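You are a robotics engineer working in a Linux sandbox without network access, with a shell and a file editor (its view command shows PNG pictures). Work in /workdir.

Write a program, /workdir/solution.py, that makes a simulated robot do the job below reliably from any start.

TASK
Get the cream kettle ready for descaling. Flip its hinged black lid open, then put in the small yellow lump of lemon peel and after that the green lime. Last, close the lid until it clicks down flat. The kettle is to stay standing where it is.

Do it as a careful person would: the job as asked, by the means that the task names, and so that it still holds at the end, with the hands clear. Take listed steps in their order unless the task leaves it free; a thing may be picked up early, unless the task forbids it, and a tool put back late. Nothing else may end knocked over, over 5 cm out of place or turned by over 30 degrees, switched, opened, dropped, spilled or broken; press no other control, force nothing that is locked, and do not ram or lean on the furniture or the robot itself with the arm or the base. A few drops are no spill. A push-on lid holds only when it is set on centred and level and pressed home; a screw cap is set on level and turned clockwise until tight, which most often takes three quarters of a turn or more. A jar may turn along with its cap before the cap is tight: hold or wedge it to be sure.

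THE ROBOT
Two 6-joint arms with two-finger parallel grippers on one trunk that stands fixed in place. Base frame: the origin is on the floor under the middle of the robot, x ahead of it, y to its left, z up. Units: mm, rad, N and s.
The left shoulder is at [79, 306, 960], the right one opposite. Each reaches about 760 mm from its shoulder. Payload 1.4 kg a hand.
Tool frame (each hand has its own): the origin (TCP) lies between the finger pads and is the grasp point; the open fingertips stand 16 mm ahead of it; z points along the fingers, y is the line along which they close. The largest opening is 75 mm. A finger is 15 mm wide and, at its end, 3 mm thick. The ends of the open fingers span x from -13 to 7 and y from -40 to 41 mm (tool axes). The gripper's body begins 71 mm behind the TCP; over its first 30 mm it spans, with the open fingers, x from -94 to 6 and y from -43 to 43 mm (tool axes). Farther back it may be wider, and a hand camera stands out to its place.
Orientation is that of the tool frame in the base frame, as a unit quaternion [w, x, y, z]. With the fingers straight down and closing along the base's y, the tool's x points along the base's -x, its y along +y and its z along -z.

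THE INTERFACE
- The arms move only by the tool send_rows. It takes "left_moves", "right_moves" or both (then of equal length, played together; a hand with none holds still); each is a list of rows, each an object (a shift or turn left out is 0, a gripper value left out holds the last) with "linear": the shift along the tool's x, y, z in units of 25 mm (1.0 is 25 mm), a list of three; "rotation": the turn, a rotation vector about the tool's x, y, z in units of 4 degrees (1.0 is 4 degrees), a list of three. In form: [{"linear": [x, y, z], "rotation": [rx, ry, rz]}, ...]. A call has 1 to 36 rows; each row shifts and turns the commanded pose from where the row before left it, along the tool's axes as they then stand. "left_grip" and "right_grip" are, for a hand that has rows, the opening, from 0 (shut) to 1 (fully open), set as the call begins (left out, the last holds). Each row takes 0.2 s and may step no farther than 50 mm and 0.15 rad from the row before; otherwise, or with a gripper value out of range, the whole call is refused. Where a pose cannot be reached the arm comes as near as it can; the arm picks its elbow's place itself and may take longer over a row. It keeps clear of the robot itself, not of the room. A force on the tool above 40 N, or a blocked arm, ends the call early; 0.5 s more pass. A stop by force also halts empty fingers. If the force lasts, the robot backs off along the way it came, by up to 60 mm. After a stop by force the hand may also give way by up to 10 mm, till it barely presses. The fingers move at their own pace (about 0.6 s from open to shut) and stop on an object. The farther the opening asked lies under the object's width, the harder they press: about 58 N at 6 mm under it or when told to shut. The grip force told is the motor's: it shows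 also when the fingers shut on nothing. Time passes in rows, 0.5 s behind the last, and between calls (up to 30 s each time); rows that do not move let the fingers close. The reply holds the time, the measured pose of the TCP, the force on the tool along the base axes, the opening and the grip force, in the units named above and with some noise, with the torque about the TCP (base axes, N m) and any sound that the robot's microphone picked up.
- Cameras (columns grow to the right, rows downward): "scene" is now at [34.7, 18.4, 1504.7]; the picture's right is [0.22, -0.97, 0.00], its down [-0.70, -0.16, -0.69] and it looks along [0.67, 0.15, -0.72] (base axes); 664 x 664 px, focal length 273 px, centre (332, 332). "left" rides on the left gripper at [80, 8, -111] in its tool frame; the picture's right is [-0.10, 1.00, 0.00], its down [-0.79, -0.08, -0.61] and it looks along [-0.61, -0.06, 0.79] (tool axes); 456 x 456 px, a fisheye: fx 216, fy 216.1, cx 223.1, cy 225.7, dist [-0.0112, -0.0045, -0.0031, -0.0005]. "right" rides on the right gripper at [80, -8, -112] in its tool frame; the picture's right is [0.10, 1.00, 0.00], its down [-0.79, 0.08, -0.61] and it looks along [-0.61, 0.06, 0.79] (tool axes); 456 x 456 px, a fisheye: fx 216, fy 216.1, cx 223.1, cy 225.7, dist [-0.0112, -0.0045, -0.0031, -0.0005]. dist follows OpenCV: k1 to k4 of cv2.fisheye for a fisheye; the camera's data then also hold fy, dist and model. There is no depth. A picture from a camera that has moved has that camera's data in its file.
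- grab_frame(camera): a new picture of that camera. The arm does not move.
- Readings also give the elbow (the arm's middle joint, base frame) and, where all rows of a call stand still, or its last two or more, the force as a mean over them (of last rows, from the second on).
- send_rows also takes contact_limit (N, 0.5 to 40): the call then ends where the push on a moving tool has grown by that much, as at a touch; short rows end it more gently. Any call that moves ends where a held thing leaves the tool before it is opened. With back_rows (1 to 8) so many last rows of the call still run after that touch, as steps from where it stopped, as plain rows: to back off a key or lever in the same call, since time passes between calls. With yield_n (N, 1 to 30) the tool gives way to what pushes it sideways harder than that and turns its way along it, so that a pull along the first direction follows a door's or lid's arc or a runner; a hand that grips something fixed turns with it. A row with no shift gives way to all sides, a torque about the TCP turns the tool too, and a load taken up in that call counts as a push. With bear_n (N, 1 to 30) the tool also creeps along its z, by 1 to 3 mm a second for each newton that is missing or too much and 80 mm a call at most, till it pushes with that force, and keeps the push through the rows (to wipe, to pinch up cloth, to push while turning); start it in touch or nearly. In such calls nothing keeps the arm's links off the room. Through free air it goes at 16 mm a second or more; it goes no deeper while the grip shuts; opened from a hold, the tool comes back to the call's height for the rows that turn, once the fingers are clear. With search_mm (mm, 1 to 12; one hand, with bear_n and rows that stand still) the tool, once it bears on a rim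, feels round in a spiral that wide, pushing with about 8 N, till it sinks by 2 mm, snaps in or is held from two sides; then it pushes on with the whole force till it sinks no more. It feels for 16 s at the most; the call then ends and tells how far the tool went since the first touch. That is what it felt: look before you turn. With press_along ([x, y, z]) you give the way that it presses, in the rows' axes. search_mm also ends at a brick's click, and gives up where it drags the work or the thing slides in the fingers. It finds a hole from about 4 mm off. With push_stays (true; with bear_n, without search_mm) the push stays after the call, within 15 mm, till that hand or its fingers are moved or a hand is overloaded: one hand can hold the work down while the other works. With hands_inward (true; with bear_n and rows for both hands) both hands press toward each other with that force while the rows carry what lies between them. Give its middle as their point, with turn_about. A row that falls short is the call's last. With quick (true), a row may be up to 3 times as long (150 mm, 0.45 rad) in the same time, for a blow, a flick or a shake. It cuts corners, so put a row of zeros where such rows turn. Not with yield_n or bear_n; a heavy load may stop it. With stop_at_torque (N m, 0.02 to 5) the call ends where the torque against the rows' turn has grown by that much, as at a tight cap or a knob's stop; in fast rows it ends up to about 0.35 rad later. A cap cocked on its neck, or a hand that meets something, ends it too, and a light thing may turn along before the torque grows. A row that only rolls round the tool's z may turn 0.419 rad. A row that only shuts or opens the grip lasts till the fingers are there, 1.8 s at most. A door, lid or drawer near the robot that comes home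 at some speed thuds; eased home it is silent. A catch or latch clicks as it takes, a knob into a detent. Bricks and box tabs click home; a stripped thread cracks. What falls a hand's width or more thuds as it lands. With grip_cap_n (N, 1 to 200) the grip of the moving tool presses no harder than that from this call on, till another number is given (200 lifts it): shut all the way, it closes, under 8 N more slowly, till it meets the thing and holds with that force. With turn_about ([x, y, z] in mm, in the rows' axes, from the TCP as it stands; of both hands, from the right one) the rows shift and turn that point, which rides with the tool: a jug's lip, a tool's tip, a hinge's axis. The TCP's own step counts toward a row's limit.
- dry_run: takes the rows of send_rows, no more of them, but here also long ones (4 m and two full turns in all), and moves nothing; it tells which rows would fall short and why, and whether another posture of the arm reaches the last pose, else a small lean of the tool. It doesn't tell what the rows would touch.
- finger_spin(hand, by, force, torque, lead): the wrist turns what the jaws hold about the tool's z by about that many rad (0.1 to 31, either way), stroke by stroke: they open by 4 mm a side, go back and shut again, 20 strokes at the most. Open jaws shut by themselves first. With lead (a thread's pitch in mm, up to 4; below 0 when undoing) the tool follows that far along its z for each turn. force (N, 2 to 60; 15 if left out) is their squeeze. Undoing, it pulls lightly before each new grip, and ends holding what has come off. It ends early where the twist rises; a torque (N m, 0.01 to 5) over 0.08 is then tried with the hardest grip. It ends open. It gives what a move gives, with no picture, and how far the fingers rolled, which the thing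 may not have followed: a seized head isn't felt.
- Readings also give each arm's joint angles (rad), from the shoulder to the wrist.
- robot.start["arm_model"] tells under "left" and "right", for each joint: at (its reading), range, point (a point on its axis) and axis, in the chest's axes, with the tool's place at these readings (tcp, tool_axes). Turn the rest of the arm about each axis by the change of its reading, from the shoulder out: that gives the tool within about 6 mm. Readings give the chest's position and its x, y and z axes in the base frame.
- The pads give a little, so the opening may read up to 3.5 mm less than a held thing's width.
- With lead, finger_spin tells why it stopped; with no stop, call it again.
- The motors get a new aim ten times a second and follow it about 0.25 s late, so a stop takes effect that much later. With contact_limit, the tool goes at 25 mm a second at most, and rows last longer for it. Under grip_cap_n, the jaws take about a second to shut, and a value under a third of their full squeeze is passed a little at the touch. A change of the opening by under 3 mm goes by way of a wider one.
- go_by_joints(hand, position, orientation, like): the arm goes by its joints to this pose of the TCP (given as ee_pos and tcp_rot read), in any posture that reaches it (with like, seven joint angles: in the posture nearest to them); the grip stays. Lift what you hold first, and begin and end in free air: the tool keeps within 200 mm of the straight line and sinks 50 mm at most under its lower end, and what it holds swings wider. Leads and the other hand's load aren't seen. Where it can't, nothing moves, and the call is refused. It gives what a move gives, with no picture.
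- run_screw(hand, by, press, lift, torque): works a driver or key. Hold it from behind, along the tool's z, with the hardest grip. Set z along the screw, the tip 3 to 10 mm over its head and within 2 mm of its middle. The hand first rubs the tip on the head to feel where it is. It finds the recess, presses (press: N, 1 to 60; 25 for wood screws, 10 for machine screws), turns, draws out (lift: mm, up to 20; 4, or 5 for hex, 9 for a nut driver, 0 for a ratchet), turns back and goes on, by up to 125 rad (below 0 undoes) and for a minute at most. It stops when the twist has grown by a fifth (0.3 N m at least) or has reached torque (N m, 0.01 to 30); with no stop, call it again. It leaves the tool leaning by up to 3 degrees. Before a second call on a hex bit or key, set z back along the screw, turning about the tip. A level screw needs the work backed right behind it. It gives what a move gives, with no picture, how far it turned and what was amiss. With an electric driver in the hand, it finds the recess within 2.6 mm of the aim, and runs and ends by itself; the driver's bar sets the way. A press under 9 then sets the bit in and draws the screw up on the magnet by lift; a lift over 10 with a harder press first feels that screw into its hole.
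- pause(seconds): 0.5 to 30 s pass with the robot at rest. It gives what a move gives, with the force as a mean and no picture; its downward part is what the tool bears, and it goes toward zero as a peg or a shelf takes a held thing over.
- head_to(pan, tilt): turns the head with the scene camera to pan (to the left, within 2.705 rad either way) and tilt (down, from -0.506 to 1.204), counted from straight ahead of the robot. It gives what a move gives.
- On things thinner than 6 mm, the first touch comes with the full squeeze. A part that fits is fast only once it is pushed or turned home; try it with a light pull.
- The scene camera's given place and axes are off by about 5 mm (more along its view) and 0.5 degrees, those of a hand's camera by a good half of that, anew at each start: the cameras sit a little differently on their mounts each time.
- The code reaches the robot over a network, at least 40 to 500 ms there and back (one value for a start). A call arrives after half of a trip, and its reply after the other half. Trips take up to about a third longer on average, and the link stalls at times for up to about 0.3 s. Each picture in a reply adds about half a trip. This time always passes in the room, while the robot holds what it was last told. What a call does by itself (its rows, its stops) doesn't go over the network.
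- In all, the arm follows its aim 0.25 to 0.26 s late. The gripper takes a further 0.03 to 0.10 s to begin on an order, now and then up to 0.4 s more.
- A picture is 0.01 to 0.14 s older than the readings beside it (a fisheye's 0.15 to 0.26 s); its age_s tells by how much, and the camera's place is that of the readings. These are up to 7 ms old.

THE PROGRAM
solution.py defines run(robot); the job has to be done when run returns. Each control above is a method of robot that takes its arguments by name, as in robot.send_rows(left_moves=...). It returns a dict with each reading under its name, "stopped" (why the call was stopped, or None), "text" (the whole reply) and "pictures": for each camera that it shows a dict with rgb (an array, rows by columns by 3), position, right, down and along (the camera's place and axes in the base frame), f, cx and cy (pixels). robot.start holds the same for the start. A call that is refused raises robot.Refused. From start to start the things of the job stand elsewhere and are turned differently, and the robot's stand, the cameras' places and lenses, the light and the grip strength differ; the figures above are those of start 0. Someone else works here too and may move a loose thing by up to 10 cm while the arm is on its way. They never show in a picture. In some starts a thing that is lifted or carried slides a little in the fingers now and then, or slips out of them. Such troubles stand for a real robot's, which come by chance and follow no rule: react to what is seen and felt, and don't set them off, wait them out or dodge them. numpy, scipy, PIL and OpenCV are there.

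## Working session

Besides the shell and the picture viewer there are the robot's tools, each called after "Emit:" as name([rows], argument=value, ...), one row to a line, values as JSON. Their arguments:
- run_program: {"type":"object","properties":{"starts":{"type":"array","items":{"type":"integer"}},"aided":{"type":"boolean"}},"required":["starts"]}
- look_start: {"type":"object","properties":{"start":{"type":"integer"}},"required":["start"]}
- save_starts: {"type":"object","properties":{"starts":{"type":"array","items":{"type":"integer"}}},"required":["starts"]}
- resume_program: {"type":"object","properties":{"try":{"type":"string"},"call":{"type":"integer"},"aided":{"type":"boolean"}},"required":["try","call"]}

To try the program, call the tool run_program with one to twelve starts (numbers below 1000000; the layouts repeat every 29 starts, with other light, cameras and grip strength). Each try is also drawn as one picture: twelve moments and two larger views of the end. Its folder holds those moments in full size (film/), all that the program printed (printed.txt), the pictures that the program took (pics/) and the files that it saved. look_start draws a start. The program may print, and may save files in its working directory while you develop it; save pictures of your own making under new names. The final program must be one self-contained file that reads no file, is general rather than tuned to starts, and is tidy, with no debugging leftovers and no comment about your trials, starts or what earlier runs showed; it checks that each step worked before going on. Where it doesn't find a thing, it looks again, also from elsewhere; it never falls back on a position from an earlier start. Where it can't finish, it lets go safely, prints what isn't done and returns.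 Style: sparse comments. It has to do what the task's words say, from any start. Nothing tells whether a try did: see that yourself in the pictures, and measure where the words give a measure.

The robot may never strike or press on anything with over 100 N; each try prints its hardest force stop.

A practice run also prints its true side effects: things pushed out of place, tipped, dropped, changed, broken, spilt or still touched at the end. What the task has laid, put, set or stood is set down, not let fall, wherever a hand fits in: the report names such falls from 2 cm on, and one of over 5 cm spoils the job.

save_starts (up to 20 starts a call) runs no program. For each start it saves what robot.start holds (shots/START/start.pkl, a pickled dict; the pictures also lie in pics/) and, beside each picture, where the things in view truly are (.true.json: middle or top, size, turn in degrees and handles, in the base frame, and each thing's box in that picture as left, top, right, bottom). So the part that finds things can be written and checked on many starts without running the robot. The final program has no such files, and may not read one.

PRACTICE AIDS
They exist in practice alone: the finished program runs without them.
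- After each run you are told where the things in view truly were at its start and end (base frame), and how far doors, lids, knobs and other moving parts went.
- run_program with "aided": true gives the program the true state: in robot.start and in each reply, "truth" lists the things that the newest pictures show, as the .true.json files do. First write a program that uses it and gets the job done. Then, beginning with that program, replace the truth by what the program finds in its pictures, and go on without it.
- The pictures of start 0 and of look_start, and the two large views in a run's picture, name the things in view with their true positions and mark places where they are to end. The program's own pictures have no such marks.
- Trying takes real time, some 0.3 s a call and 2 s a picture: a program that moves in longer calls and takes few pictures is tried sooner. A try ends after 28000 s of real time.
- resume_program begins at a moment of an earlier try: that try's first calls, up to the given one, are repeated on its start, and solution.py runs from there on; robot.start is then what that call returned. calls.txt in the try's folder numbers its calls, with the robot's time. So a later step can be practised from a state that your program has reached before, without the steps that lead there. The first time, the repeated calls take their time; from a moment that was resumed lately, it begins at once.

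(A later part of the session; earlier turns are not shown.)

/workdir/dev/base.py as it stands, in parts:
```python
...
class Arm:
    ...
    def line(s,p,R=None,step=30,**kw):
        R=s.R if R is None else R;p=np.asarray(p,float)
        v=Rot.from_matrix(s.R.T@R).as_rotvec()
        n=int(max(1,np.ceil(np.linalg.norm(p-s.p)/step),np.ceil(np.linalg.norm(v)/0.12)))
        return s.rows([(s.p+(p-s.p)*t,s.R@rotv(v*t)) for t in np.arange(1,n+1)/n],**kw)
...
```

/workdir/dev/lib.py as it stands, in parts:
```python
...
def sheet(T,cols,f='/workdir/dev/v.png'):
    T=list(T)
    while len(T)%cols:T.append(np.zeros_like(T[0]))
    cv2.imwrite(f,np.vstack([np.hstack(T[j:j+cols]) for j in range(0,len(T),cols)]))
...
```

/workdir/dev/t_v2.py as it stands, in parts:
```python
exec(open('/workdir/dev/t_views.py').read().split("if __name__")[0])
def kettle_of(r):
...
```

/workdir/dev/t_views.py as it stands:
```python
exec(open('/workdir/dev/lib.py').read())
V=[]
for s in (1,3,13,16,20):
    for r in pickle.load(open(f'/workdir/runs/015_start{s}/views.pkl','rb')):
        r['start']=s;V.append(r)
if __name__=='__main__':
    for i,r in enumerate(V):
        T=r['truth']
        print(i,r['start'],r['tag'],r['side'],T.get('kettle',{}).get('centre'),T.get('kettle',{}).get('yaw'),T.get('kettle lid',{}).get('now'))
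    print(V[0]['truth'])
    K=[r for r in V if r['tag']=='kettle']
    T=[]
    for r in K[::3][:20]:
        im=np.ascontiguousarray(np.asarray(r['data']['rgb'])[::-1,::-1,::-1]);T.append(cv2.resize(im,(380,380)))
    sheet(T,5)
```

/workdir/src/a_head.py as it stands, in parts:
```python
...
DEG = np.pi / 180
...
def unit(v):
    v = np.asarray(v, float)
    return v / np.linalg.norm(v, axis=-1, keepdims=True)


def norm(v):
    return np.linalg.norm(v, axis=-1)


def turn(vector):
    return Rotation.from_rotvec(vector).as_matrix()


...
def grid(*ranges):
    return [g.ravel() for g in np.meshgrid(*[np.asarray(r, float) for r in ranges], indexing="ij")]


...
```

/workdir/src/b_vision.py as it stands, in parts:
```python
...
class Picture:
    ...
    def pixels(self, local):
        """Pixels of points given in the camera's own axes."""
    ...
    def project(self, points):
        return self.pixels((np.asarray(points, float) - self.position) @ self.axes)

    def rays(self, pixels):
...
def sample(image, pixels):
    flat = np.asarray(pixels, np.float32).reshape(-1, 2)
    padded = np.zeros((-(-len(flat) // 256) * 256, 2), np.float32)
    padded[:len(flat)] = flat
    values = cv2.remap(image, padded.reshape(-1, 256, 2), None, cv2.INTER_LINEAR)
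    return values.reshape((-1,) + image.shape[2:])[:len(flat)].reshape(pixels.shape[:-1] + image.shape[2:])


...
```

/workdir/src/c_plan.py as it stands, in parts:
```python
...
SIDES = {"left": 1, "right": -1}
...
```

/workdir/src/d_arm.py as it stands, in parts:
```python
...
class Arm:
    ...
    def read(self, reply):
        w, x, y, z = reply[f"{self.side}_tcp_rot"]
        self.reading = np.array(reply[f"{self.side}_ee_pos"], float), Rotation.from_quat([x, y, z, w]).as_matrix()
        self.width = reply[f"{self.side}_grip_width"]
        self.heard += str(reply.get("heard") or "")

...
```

View /workdir/dev/v.png

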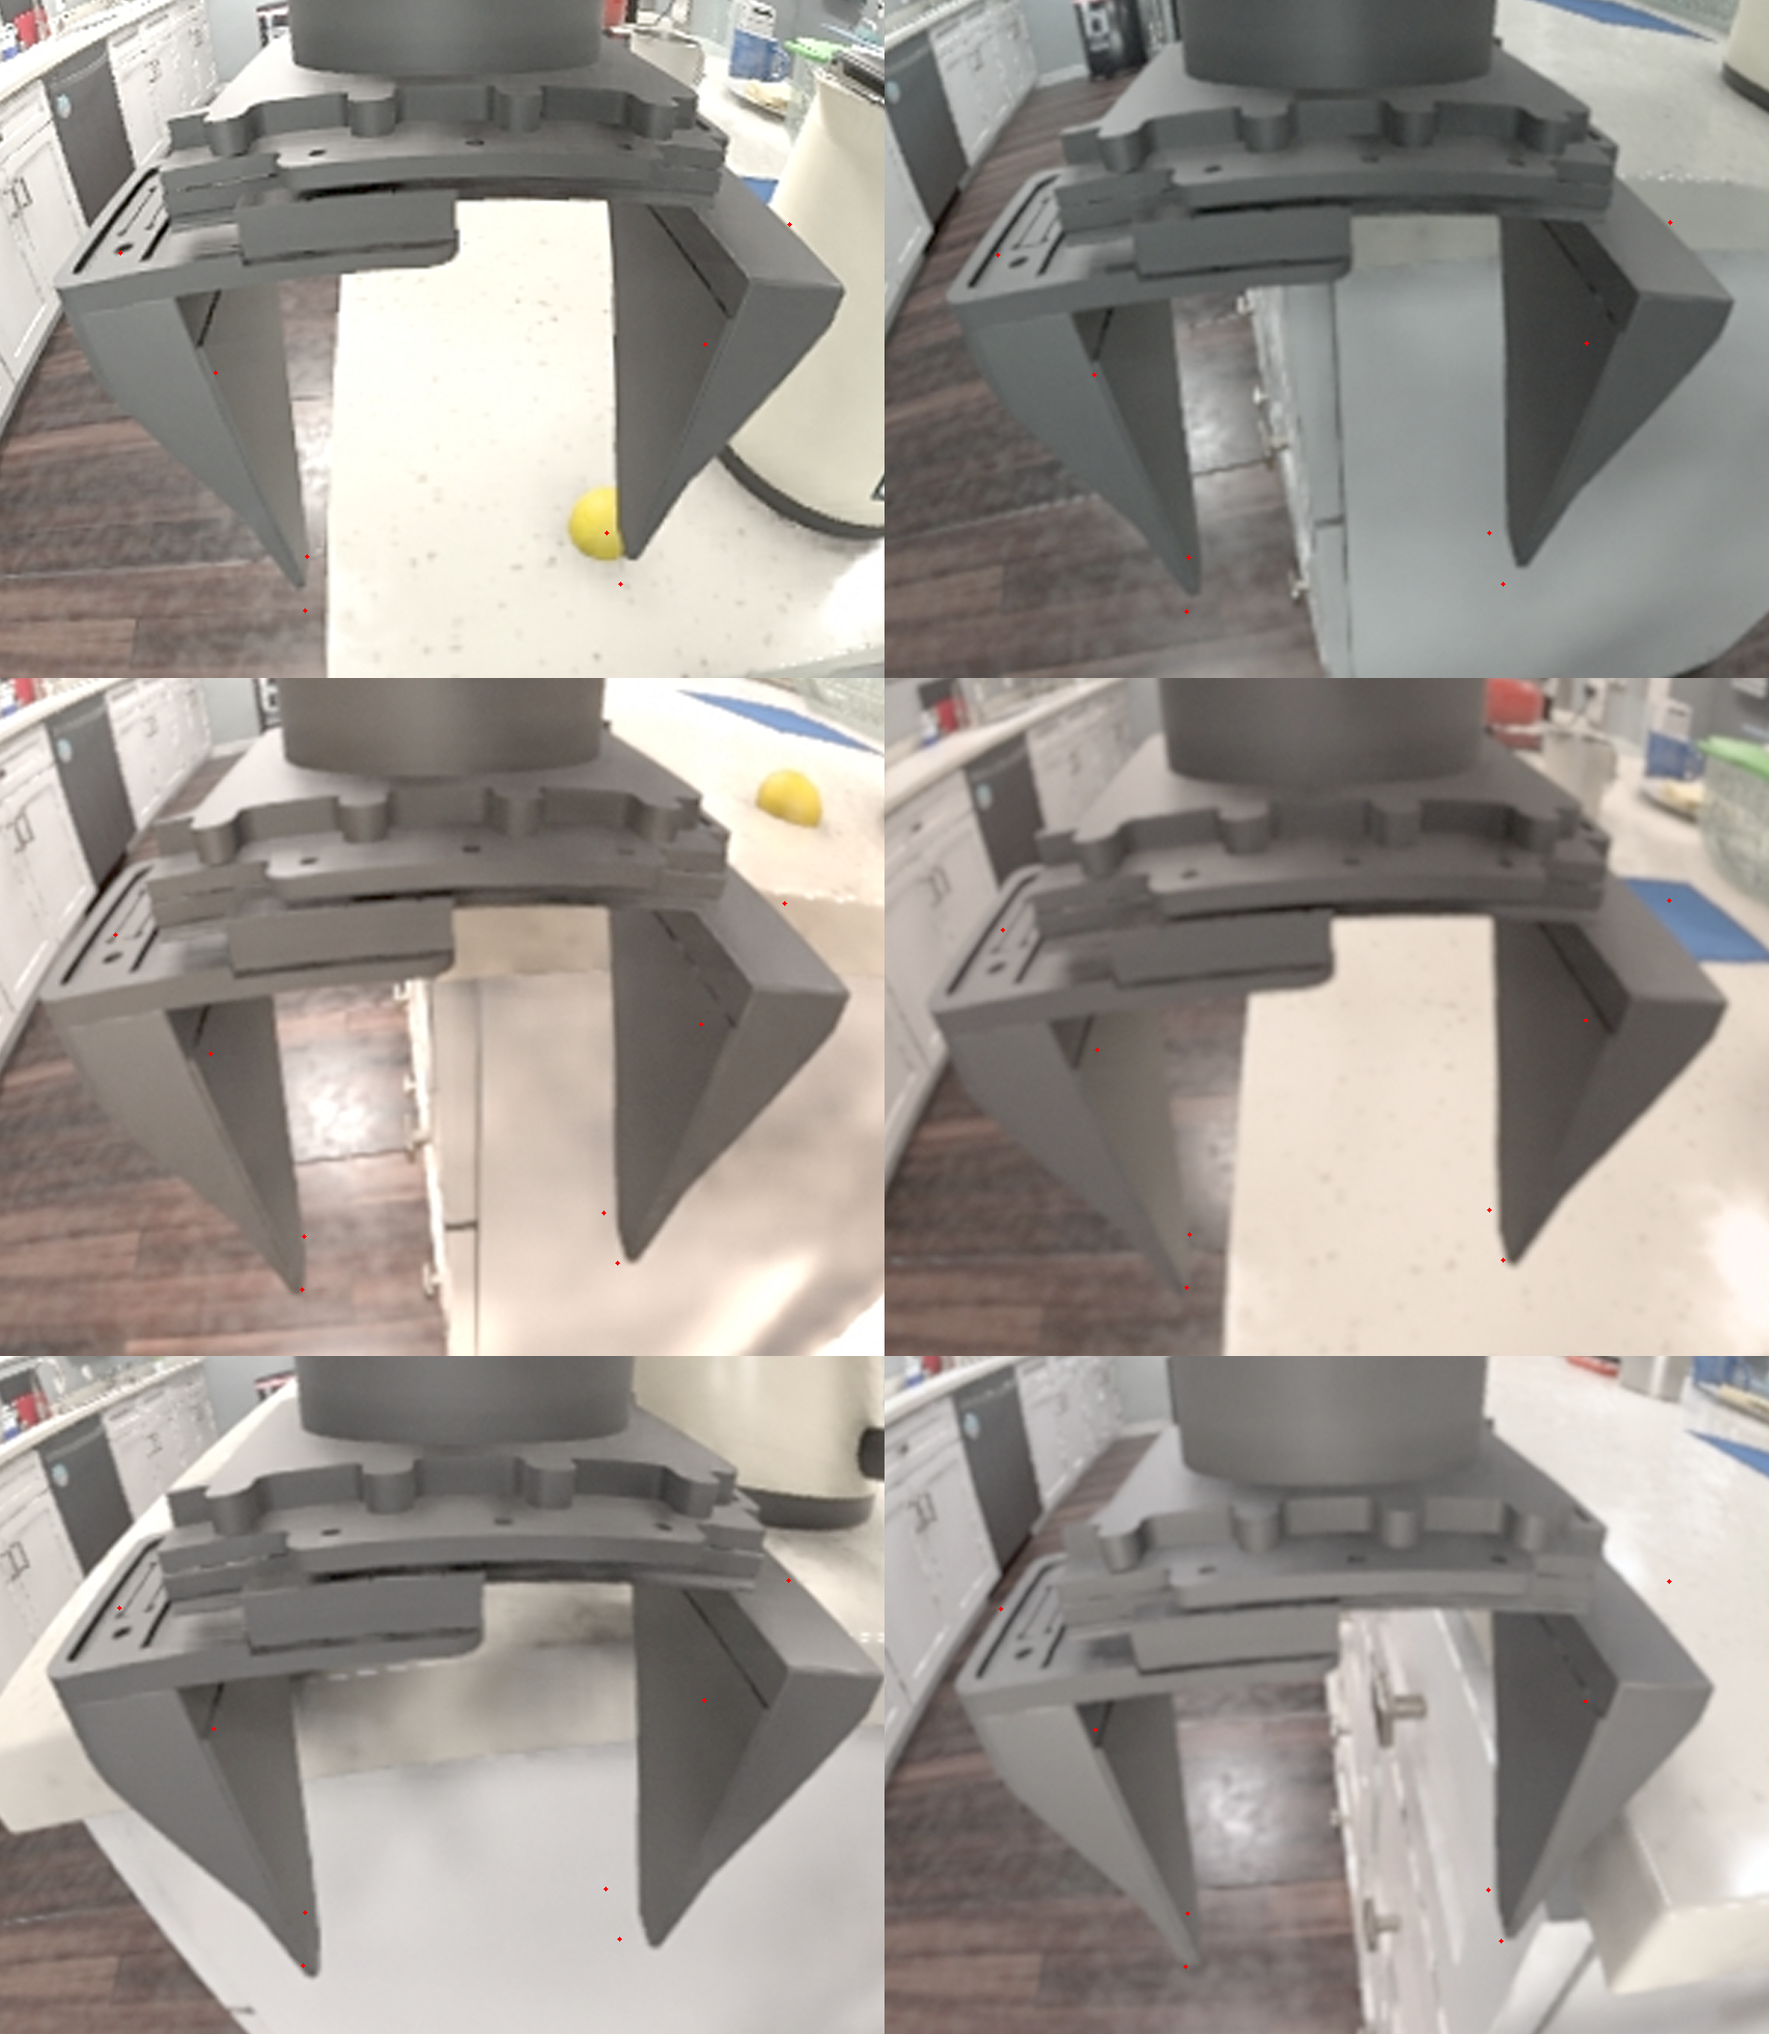

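```bash
cd /workdir; python3 - <<'EOF'
exec(open('/workdir/dev/t_views.py').read().split("if __name__")[0])
# median of the views of one start, one hand: the gripper stays, the rest blurs
out=[]
for s,side in ((20,'left'),(20,'right')):
    ims=[np.asarray(r['data']['rgb']) for r in V if r['start']==s and r['side']==side]
    m=np.mean(ims,0)
    k=6
    im=cv2.resize((255*(m[:,:,::-1]/255)**0.7).astype(np.uint8),None,fx=k,fy=k,interpolation=cv2.INTER_CUBIC)
    for g in range(0,456,20):
        cv2.line(im,(int(k*g+2.5),0),(int(k*g+2.5),456*k),(0,200,255),1);cv2.line(im,(0,int(k*g+2.5)),(456*k,int(k*g+2.5)),(0,200,255),1)
        cv2.putText(im,str(g),(k*g+5,190*k+15),0,0.6,(0,0,255),2);cv2.putText(im,str(g),(80*k+2,k*g-3),0,0.6,(0,0,255),2)
    out.append(im[190*k:360*k,80*k:380*k])
sheet(out,1)
EOF
```

```text
(no output)
```

View /workdir/dev/v.png

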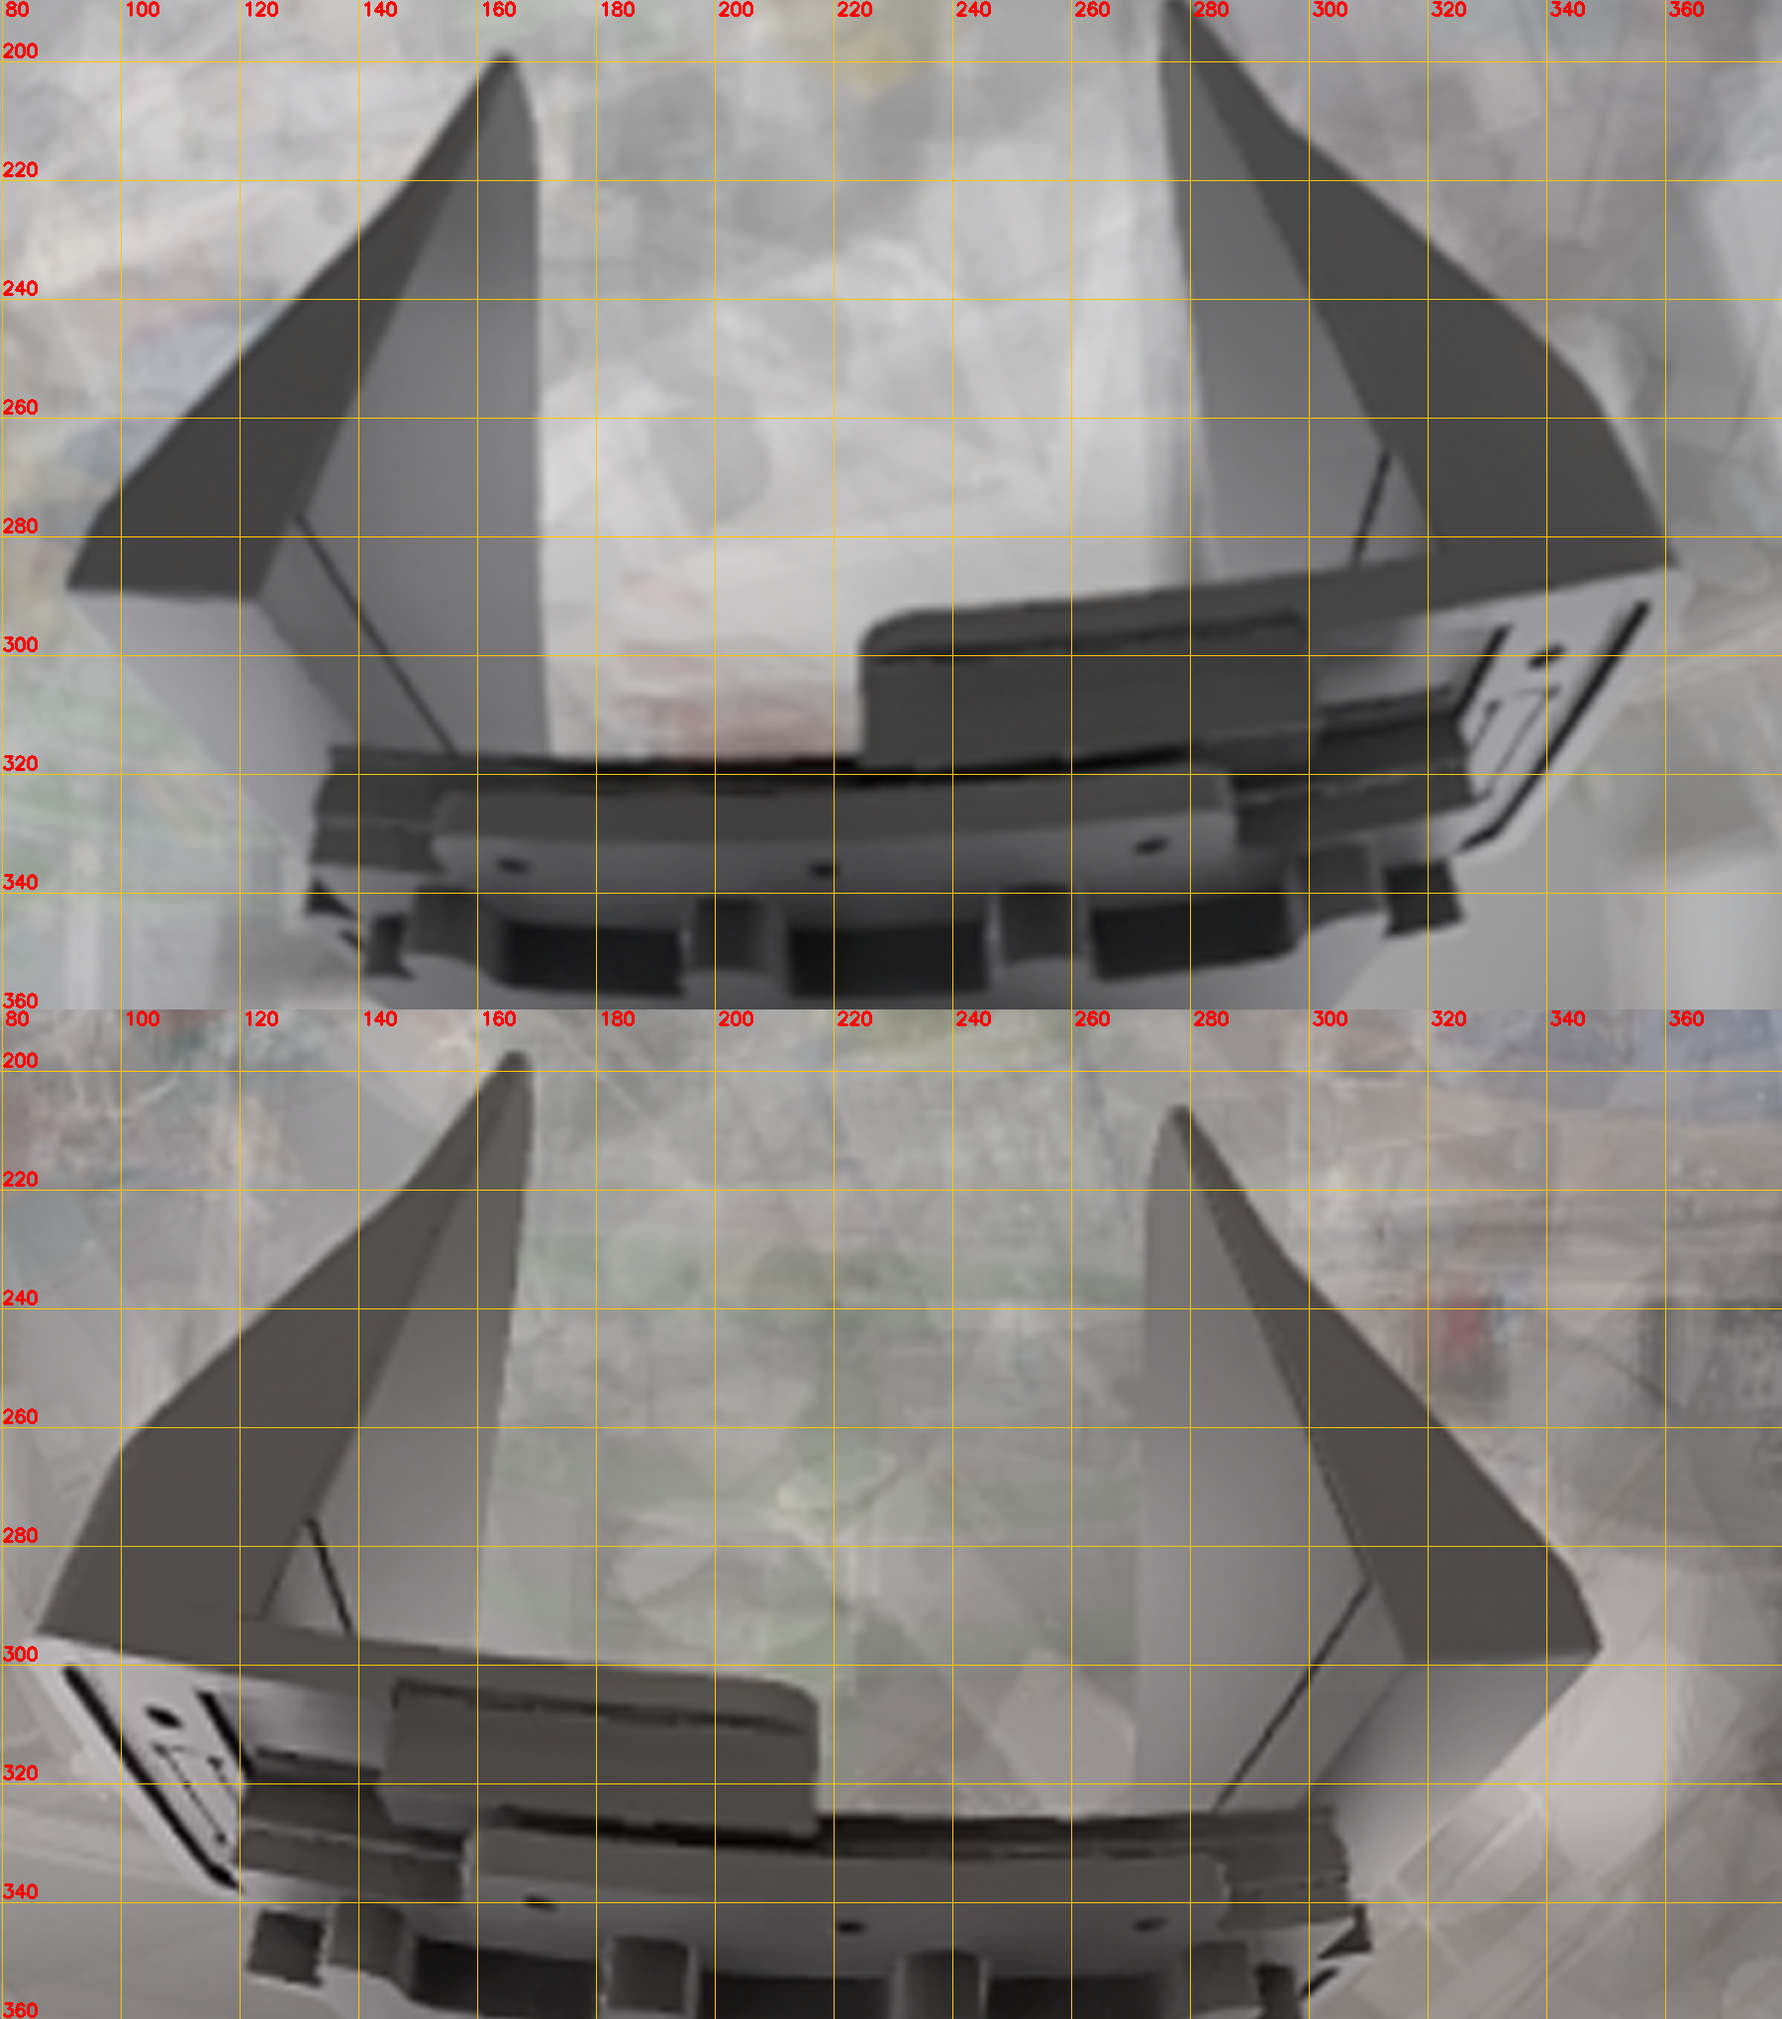

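```bash
cd /workdir; cat > dev/t_mount.py <<'EOF'
exec(open('/workdir/dev/t_views.py').read().split("if __name__")[0])
def tool_cam(pic,p,R):
    pic.position=R.T@(pic.position-p);pic.axes=R.T@pic.axes;return pic
rs=[r for r in V if r['start']==20 and r['side']=='left']
ref=tool_cam(Picture(rs[0]['data']),rs[0]['pivot'],rs[0]['axes'])
lines=[('x',-1,[(91,289),(96.5,277),(147,221),(163,199.5)]),('y',-1,[(167,202),(170,218),(172,316)]),
       ('x',1,[(280,191),(296,211),(347,255),(362,285)]),('y',1,[(284,286),(275.5,207),(275,192)]),('x',1,[(224.7,316),(224.5,299),(232,293),(282,288.5)])]
def model(t0):
    out=[]
    for ax,s,pl in lines:
        r=ref.rays(np.array(pl,float));o=ref.position+t0
        i,v=(0,6) if ax=='x' else (1,s*37.5)
        out.append(o+r*((v-o[i])/r[:,i])[:,None])
    return out
def dense(M):
    P,D=[],[]
    for pl in M:
        for a,b in zip(pl,pl[1:]):
            n=max(int(norm(ref.project(a)-ref.project(b))/5),1)
            for t in (np.arange(n)+.5)/n:P.append(a+(b-a)*t);D.append(unit(b-a))
    return np.array(P),np.array(D)
S=[]
for s in list(range(29))+list(range(1000,1080)):
    st=pickle.load(open(f'/workdir/shots/{s}/start.pkl','rb'))
    for side in SIDES:
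        w,x,y,z=st[side+'_tcp_rot'];R=Rotation.from_quat([x,y,z,w]).as_matrix()
        pic=tool_cam(Picture(st['pictures'][side]),np.array(st[side+'_ee_pos']),R)
        pic.position=np.array([80.2,7.8*SIDES[side],-111.7]);S.append((s,side,pic))
G=np.stack(grid(*[np.arange(-9,9.1,1)]*3),-1)
def score(pic,side,P,D,G):
    m=[1,SIDES[side],1];P=P*m;D=D*m
    d=unit(pic.project(P+D)-pic.project(P));n=d[:,::-1]*[1,-1]
    px=pic.project(P-G[:,None])
    g=pic.rgb.mean(-1)
    a,b=sample(g,px+1.2*n),sample(g,px-1.2*n)
    return np.minimum(np.abs(a-b)/(a+b+25)/0.25,1).mean(1)
def est(pic,side,P,D):
    sc=score(pic,side,P,D,G);t=G[np.argmax(sc)]
    g=t+np.stack(grid(*[np.arange(-1,1.1,.25)]*3),-1);sc=score(pic,side,P,D,g)
    return g[np.argmax(sc)],sc.max()
if __name__=='__main__':
    t0=np.zeros(3)
    for it in range(2):
        P,D=dense(model(t0));t=time.time()
        E=[est(pic,side,P,D) for s,side,pic in S]
        T=np.array([e[0]*[1,SIDES[s[1]],1] for e,s in zip(E,S)]);Q=np.array([e[1] for e in E])
        print(len(P),time.time()-t,'mean',T.mean(0),'L',T[::2].mean(0),'R',T[1::2].mean(0),'sd',T.std(0),'max',np.abs(T).max(0),'Q',np.percentile(Q,[0,5,50,95]).round(2).tolist())
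        t0=t0-T.mean(0)
    print(t0)
    for m in model(t0):print(np.round(m,1).tolist())
    pickle.dump(model(t0),open('/workdir/dev/finger.pkl','wb'))
EOF
python3 dev/t_mount.py
```

```text
100 18.078067779541016 mean [ 2.3 -0.9  1.2] L [ 2.4 -0.4  1.2] R [ 2.2 -1.3  1.2] sd [2.6 1.9 2.9] max [9.5 6.2 7.5] Q [0.55, 0.61, 0.73, 0.94]
98 19.018721103668213 mean [-0.1  0.1 -0.1] L [ 0.   0.5 -0.2] R [-0.2 -0.4 -0. ] sd [2.5 1.8 2.8] max [7.5 5.2 7.8] Q [0.54, 0.61, 0.74, 0.94]
[-2.2  0.8 -1.1]
[[6.0, -62.4, -61.8], [6.0, -62.4, -54.0], [6.0, -45.4, -8.7], [6.0, -40.6, 16.2]]
[[4.6, -37.5, 14.4], [-7.1, -37.5, 11.4], [-47.9, -37.5, -44.1]]
[[6.0, 41.0, 14.1], [6.0, 45.2, -10.8], [6.0, 61.4, -49.7], [6.0, 61.4, -68.1]]
[[-37.3, 37.5, -31.9], [-4.6, 37.5, 10.8], [5.4, 37.5, 14.2]]
[[6.0, 2.8, -73.7], [6.0, 2.8, -66.1], [6.0, 5.8, -63.4], [6.0, 25.8, -63.4]]
```

```bash
cd /workdir; cat > dev/t_mount2.py <<'EOF'
exec(open('/workdir/dev/t_mount.py').read().split("if __name__")[0])
from scipy.optimize import minimize
def M_of(v):
    outer=np.array([[v[0],v[1],-61],[v[0],v[1],v[2]],[v[0],v[3],v[4]],[v[0],v[5],14]])
    inner=np.array([[v[6],0,14],[v[7],0,v[8]],[v[9],0,-34]])
    M=[(l+[0,37.5,0])*[1,s,1] for l in (outer,inner) for s in (1,-1)]
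    return M+[np.array([[v[0],v[10],-73],[v[0],v[10],-67]]),np.array([[v[0],7,v[11]],[v[0],40,v[11]]])]
counts=None
def dense2(M):
    global counts
    segs=[(a,b) for pl in M for a,b in zip(pl,pl[1:])]
    if counts is None: counts=[max(int(norm(ref.project(a)-ref.project(b))/5),1) for a,b in segs]
    P=[a+(b-a)*t for (a,b),n in zip(segs,counts) for t in (np.arange(n)+.5)/n];D=[unit(b-a) for (a,b),n in zip(segs,counts) for t in range(n)]
    return np.array(P),np.array(D)
v=np.array([6,24.5,-52,7.8,-9.7,3.5,5,-5.8,11.1,-39.5,2.8,-63.4])
P,D=dense2(M_of(v))
X=np.array([np.append(est(pic,side,P,D)[0],[0,0,0]) for s,side,pic in S])
def proj(pic,side,P,x):
    return pic.pixels((P*[1,SIDES[side],1]-pic.position-x[:3])@turn(x[3:])@pic.axes)
for it in range(8):
    P,D=dense2(M_of(v));Pd=[dense2(M_of(v+0.1*e))[0] for e in np.eye(len(v))]
    H=np.eye(len(v))*1e-3;g=np.zeros(len(v));keep=[];res=[]
    for (s,side,pic),x in zip(S,X):
        px=proj(pic,side,P,x);n=unit(proj(pic,side,P+D,x)-px)[:,::-1]*[1,-1]
        st=np.arange(-3,3.01,.25);gray=pic.rgb.mean(-1)
        pr=sample(gray,px[:,None]+st[:,None]*n[:,None]);r=np.abs(pr[:,4:]-pr[:,:-4]);st=st[2:-2]
        ww=np.maximum(r-0.5*r.max(1,keepdims=True),0)+1e-6;off=(ww*st).sum(1)/ww.sum(1);w=np.clip(r.max(1)/20,0,1)**2/(1+(off/.7)**2)**2/0.5**2
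        A=np.array([np.sum((proj(pic,side,P,x+e)-px)*n,1)/e.sum() for e in np.diag([.1,.1,.1,1e-3,1e-3,1e-3])]).T
        B=np.array([np.sum((proj(pic,side,p,x)-px)*n,1)/.1 for p in Pd]).T
        pr=np.array([2.6]*3+[0.27*DEG]*3)**-2.
        Hxx=A.T@(A*w[:,None])+np.diag(pr);Hxv=A.T@(B*w[:,None]);gx=A.T@(w*off)-pr*x
        Hi=np.linalg.inv(Hxx);H+=B.T@(B*w[:,None])-Hxv.T@Hi@Hxv;g+=B.T@(w*off)-Hxv.T@Hi@gx;keep.append((Hi,Hxv,gx));res+=list(np.abs(off[w>1]))
    dv=np.linalg.solve(H,g);v=v+dv
    X=X+np.array([Hi@(gx-Hxv@dv) for Hi,Hxv,gx in keep])
    print(v,np.median(res).round(3),X[::2,:3].mean(0),X[1::2,:3].mean(0),X[:,:3].std(0),(X[:,3:].std(0)/DEG).round(2).tolist())
pickle.dump(X,open('/workdir/dev/mounts.pkl','wb'))
EOF
python3 dev/t_mount2.py
```

```text
Traceback (most recent call last):
  File "/workdir/dev/t_mount2.py", line 1, in <module>
    exec(open('/workdir/dev/t_mount.py').read().split("if __name__")[0])
    ~~~~^^^^^^^^^^^^^^^^^^^^^^^^^^^^^^^^^^^^^^^^^^^^^^^^^^^^^^^^^^^^^^^^
  File "<string>", line 1
    exec(open('/workdir/dev/t_views.py').read().split("
                                                      ^
SyntaxError: unterminated string literal (detected at line 1)
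```

```bash
cd /workdir; cat >> dev/lib.py <<'EOF'
def use(name):
    exec(open('/workdir/dev/'+name+'.py').read().split("\nif __name__")[0],globals())
EOF
for f in t_mount t_v2; do sed -i "1s/.*/exec(open('\/workdir\/dev\/lib.py').read());use('t_views')/" dev/$f.py; done
sed -i "1s/.*/exec(open('\/workdir\/dev\/lib.py').read());use('t_mount')/" dev/t_mount2.py; python3 dev/t_mount2.py
```

```text
[  7.8  23.2 -53.1   6.7 -13.1   1.9   0.9  -6.8  13.1 -39.4   2.7 -64.6] 0.283 [0.1 0.3 0. ] [-0.1  0.4 -0. ] [2.4 1.6 2.8] [0.11, 0.1, 0.12]
[  8.2  23.1 -53.5   6.5 -13.7   1.6  -9.9  -7.3  12.8 -39.6   2.6 -64.8] 0.162 [0.2 0.2 0. ] [-0.2  0.4 -0. ] [2.4 1.6 2.8] [0.14, 0.13, 0.15]
[  8.2  23.3 -54.2   6.5 -13.9   1.5 -14.3  -7.7  12.4 -39.6   2.5 -64.9] 0.126 [0.2 0.2 0. ] [-0.2  0.5 -0. ] [2.4 1.6 2.8] [0.15, 0.13, 0.16]
[  8.2  23.6 -54.9   6.5 -13.9   1.6 -28.1  -8.4  11.6 -39.5   2.4 -64.9] 0.122 [0.2 0.1 0. ] [-0.2  0.5 -0. ] [2.4 1.6 2.8] [0.16, 0.13, 0.16]
[  8.1  23.8 -55.1   6.6 -13.9   1.6 -26.5 -10.1   9.2 -39.5   2.4 -64.9] 0.117 [0.2 0.1 0. ] [-0.2  0.5 -0. ] [2.4 1.6 2.8] [0.16, 0.13, 0.15]
[  8.2  23.8 -55.2   6.6 -13.9   1.6 -26.2 -11.5   7.4 -39.3   2.4 -64.9] 0.11 [0.2 0.  0. ] [-0.2  0.5 -0. ] [2.4 1.6 2.7] [0.16, 0.14, 0.15]
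[  8.2  23.8 -55.2   6.5 -14.    1.5 -26.3 -12.5   6.1 -39.2   2.4 -64.9] 0.108 [0.2 0.  0. ] [-0.2  0.5 -0. ] [2.4 1.5 2.7] [0.17, 0.14, 0.15]
[  8.2  23.8 -55.3   6.5 -14.    1.5 -26.4 -13.4   5.  -39.1   2.4 -64.9] 0.107 [0.2 0.  0. ] [-0.2  0.5 -0. ] [2.4 1.5 2.7] [0.17, 0.14, 0.15]
```

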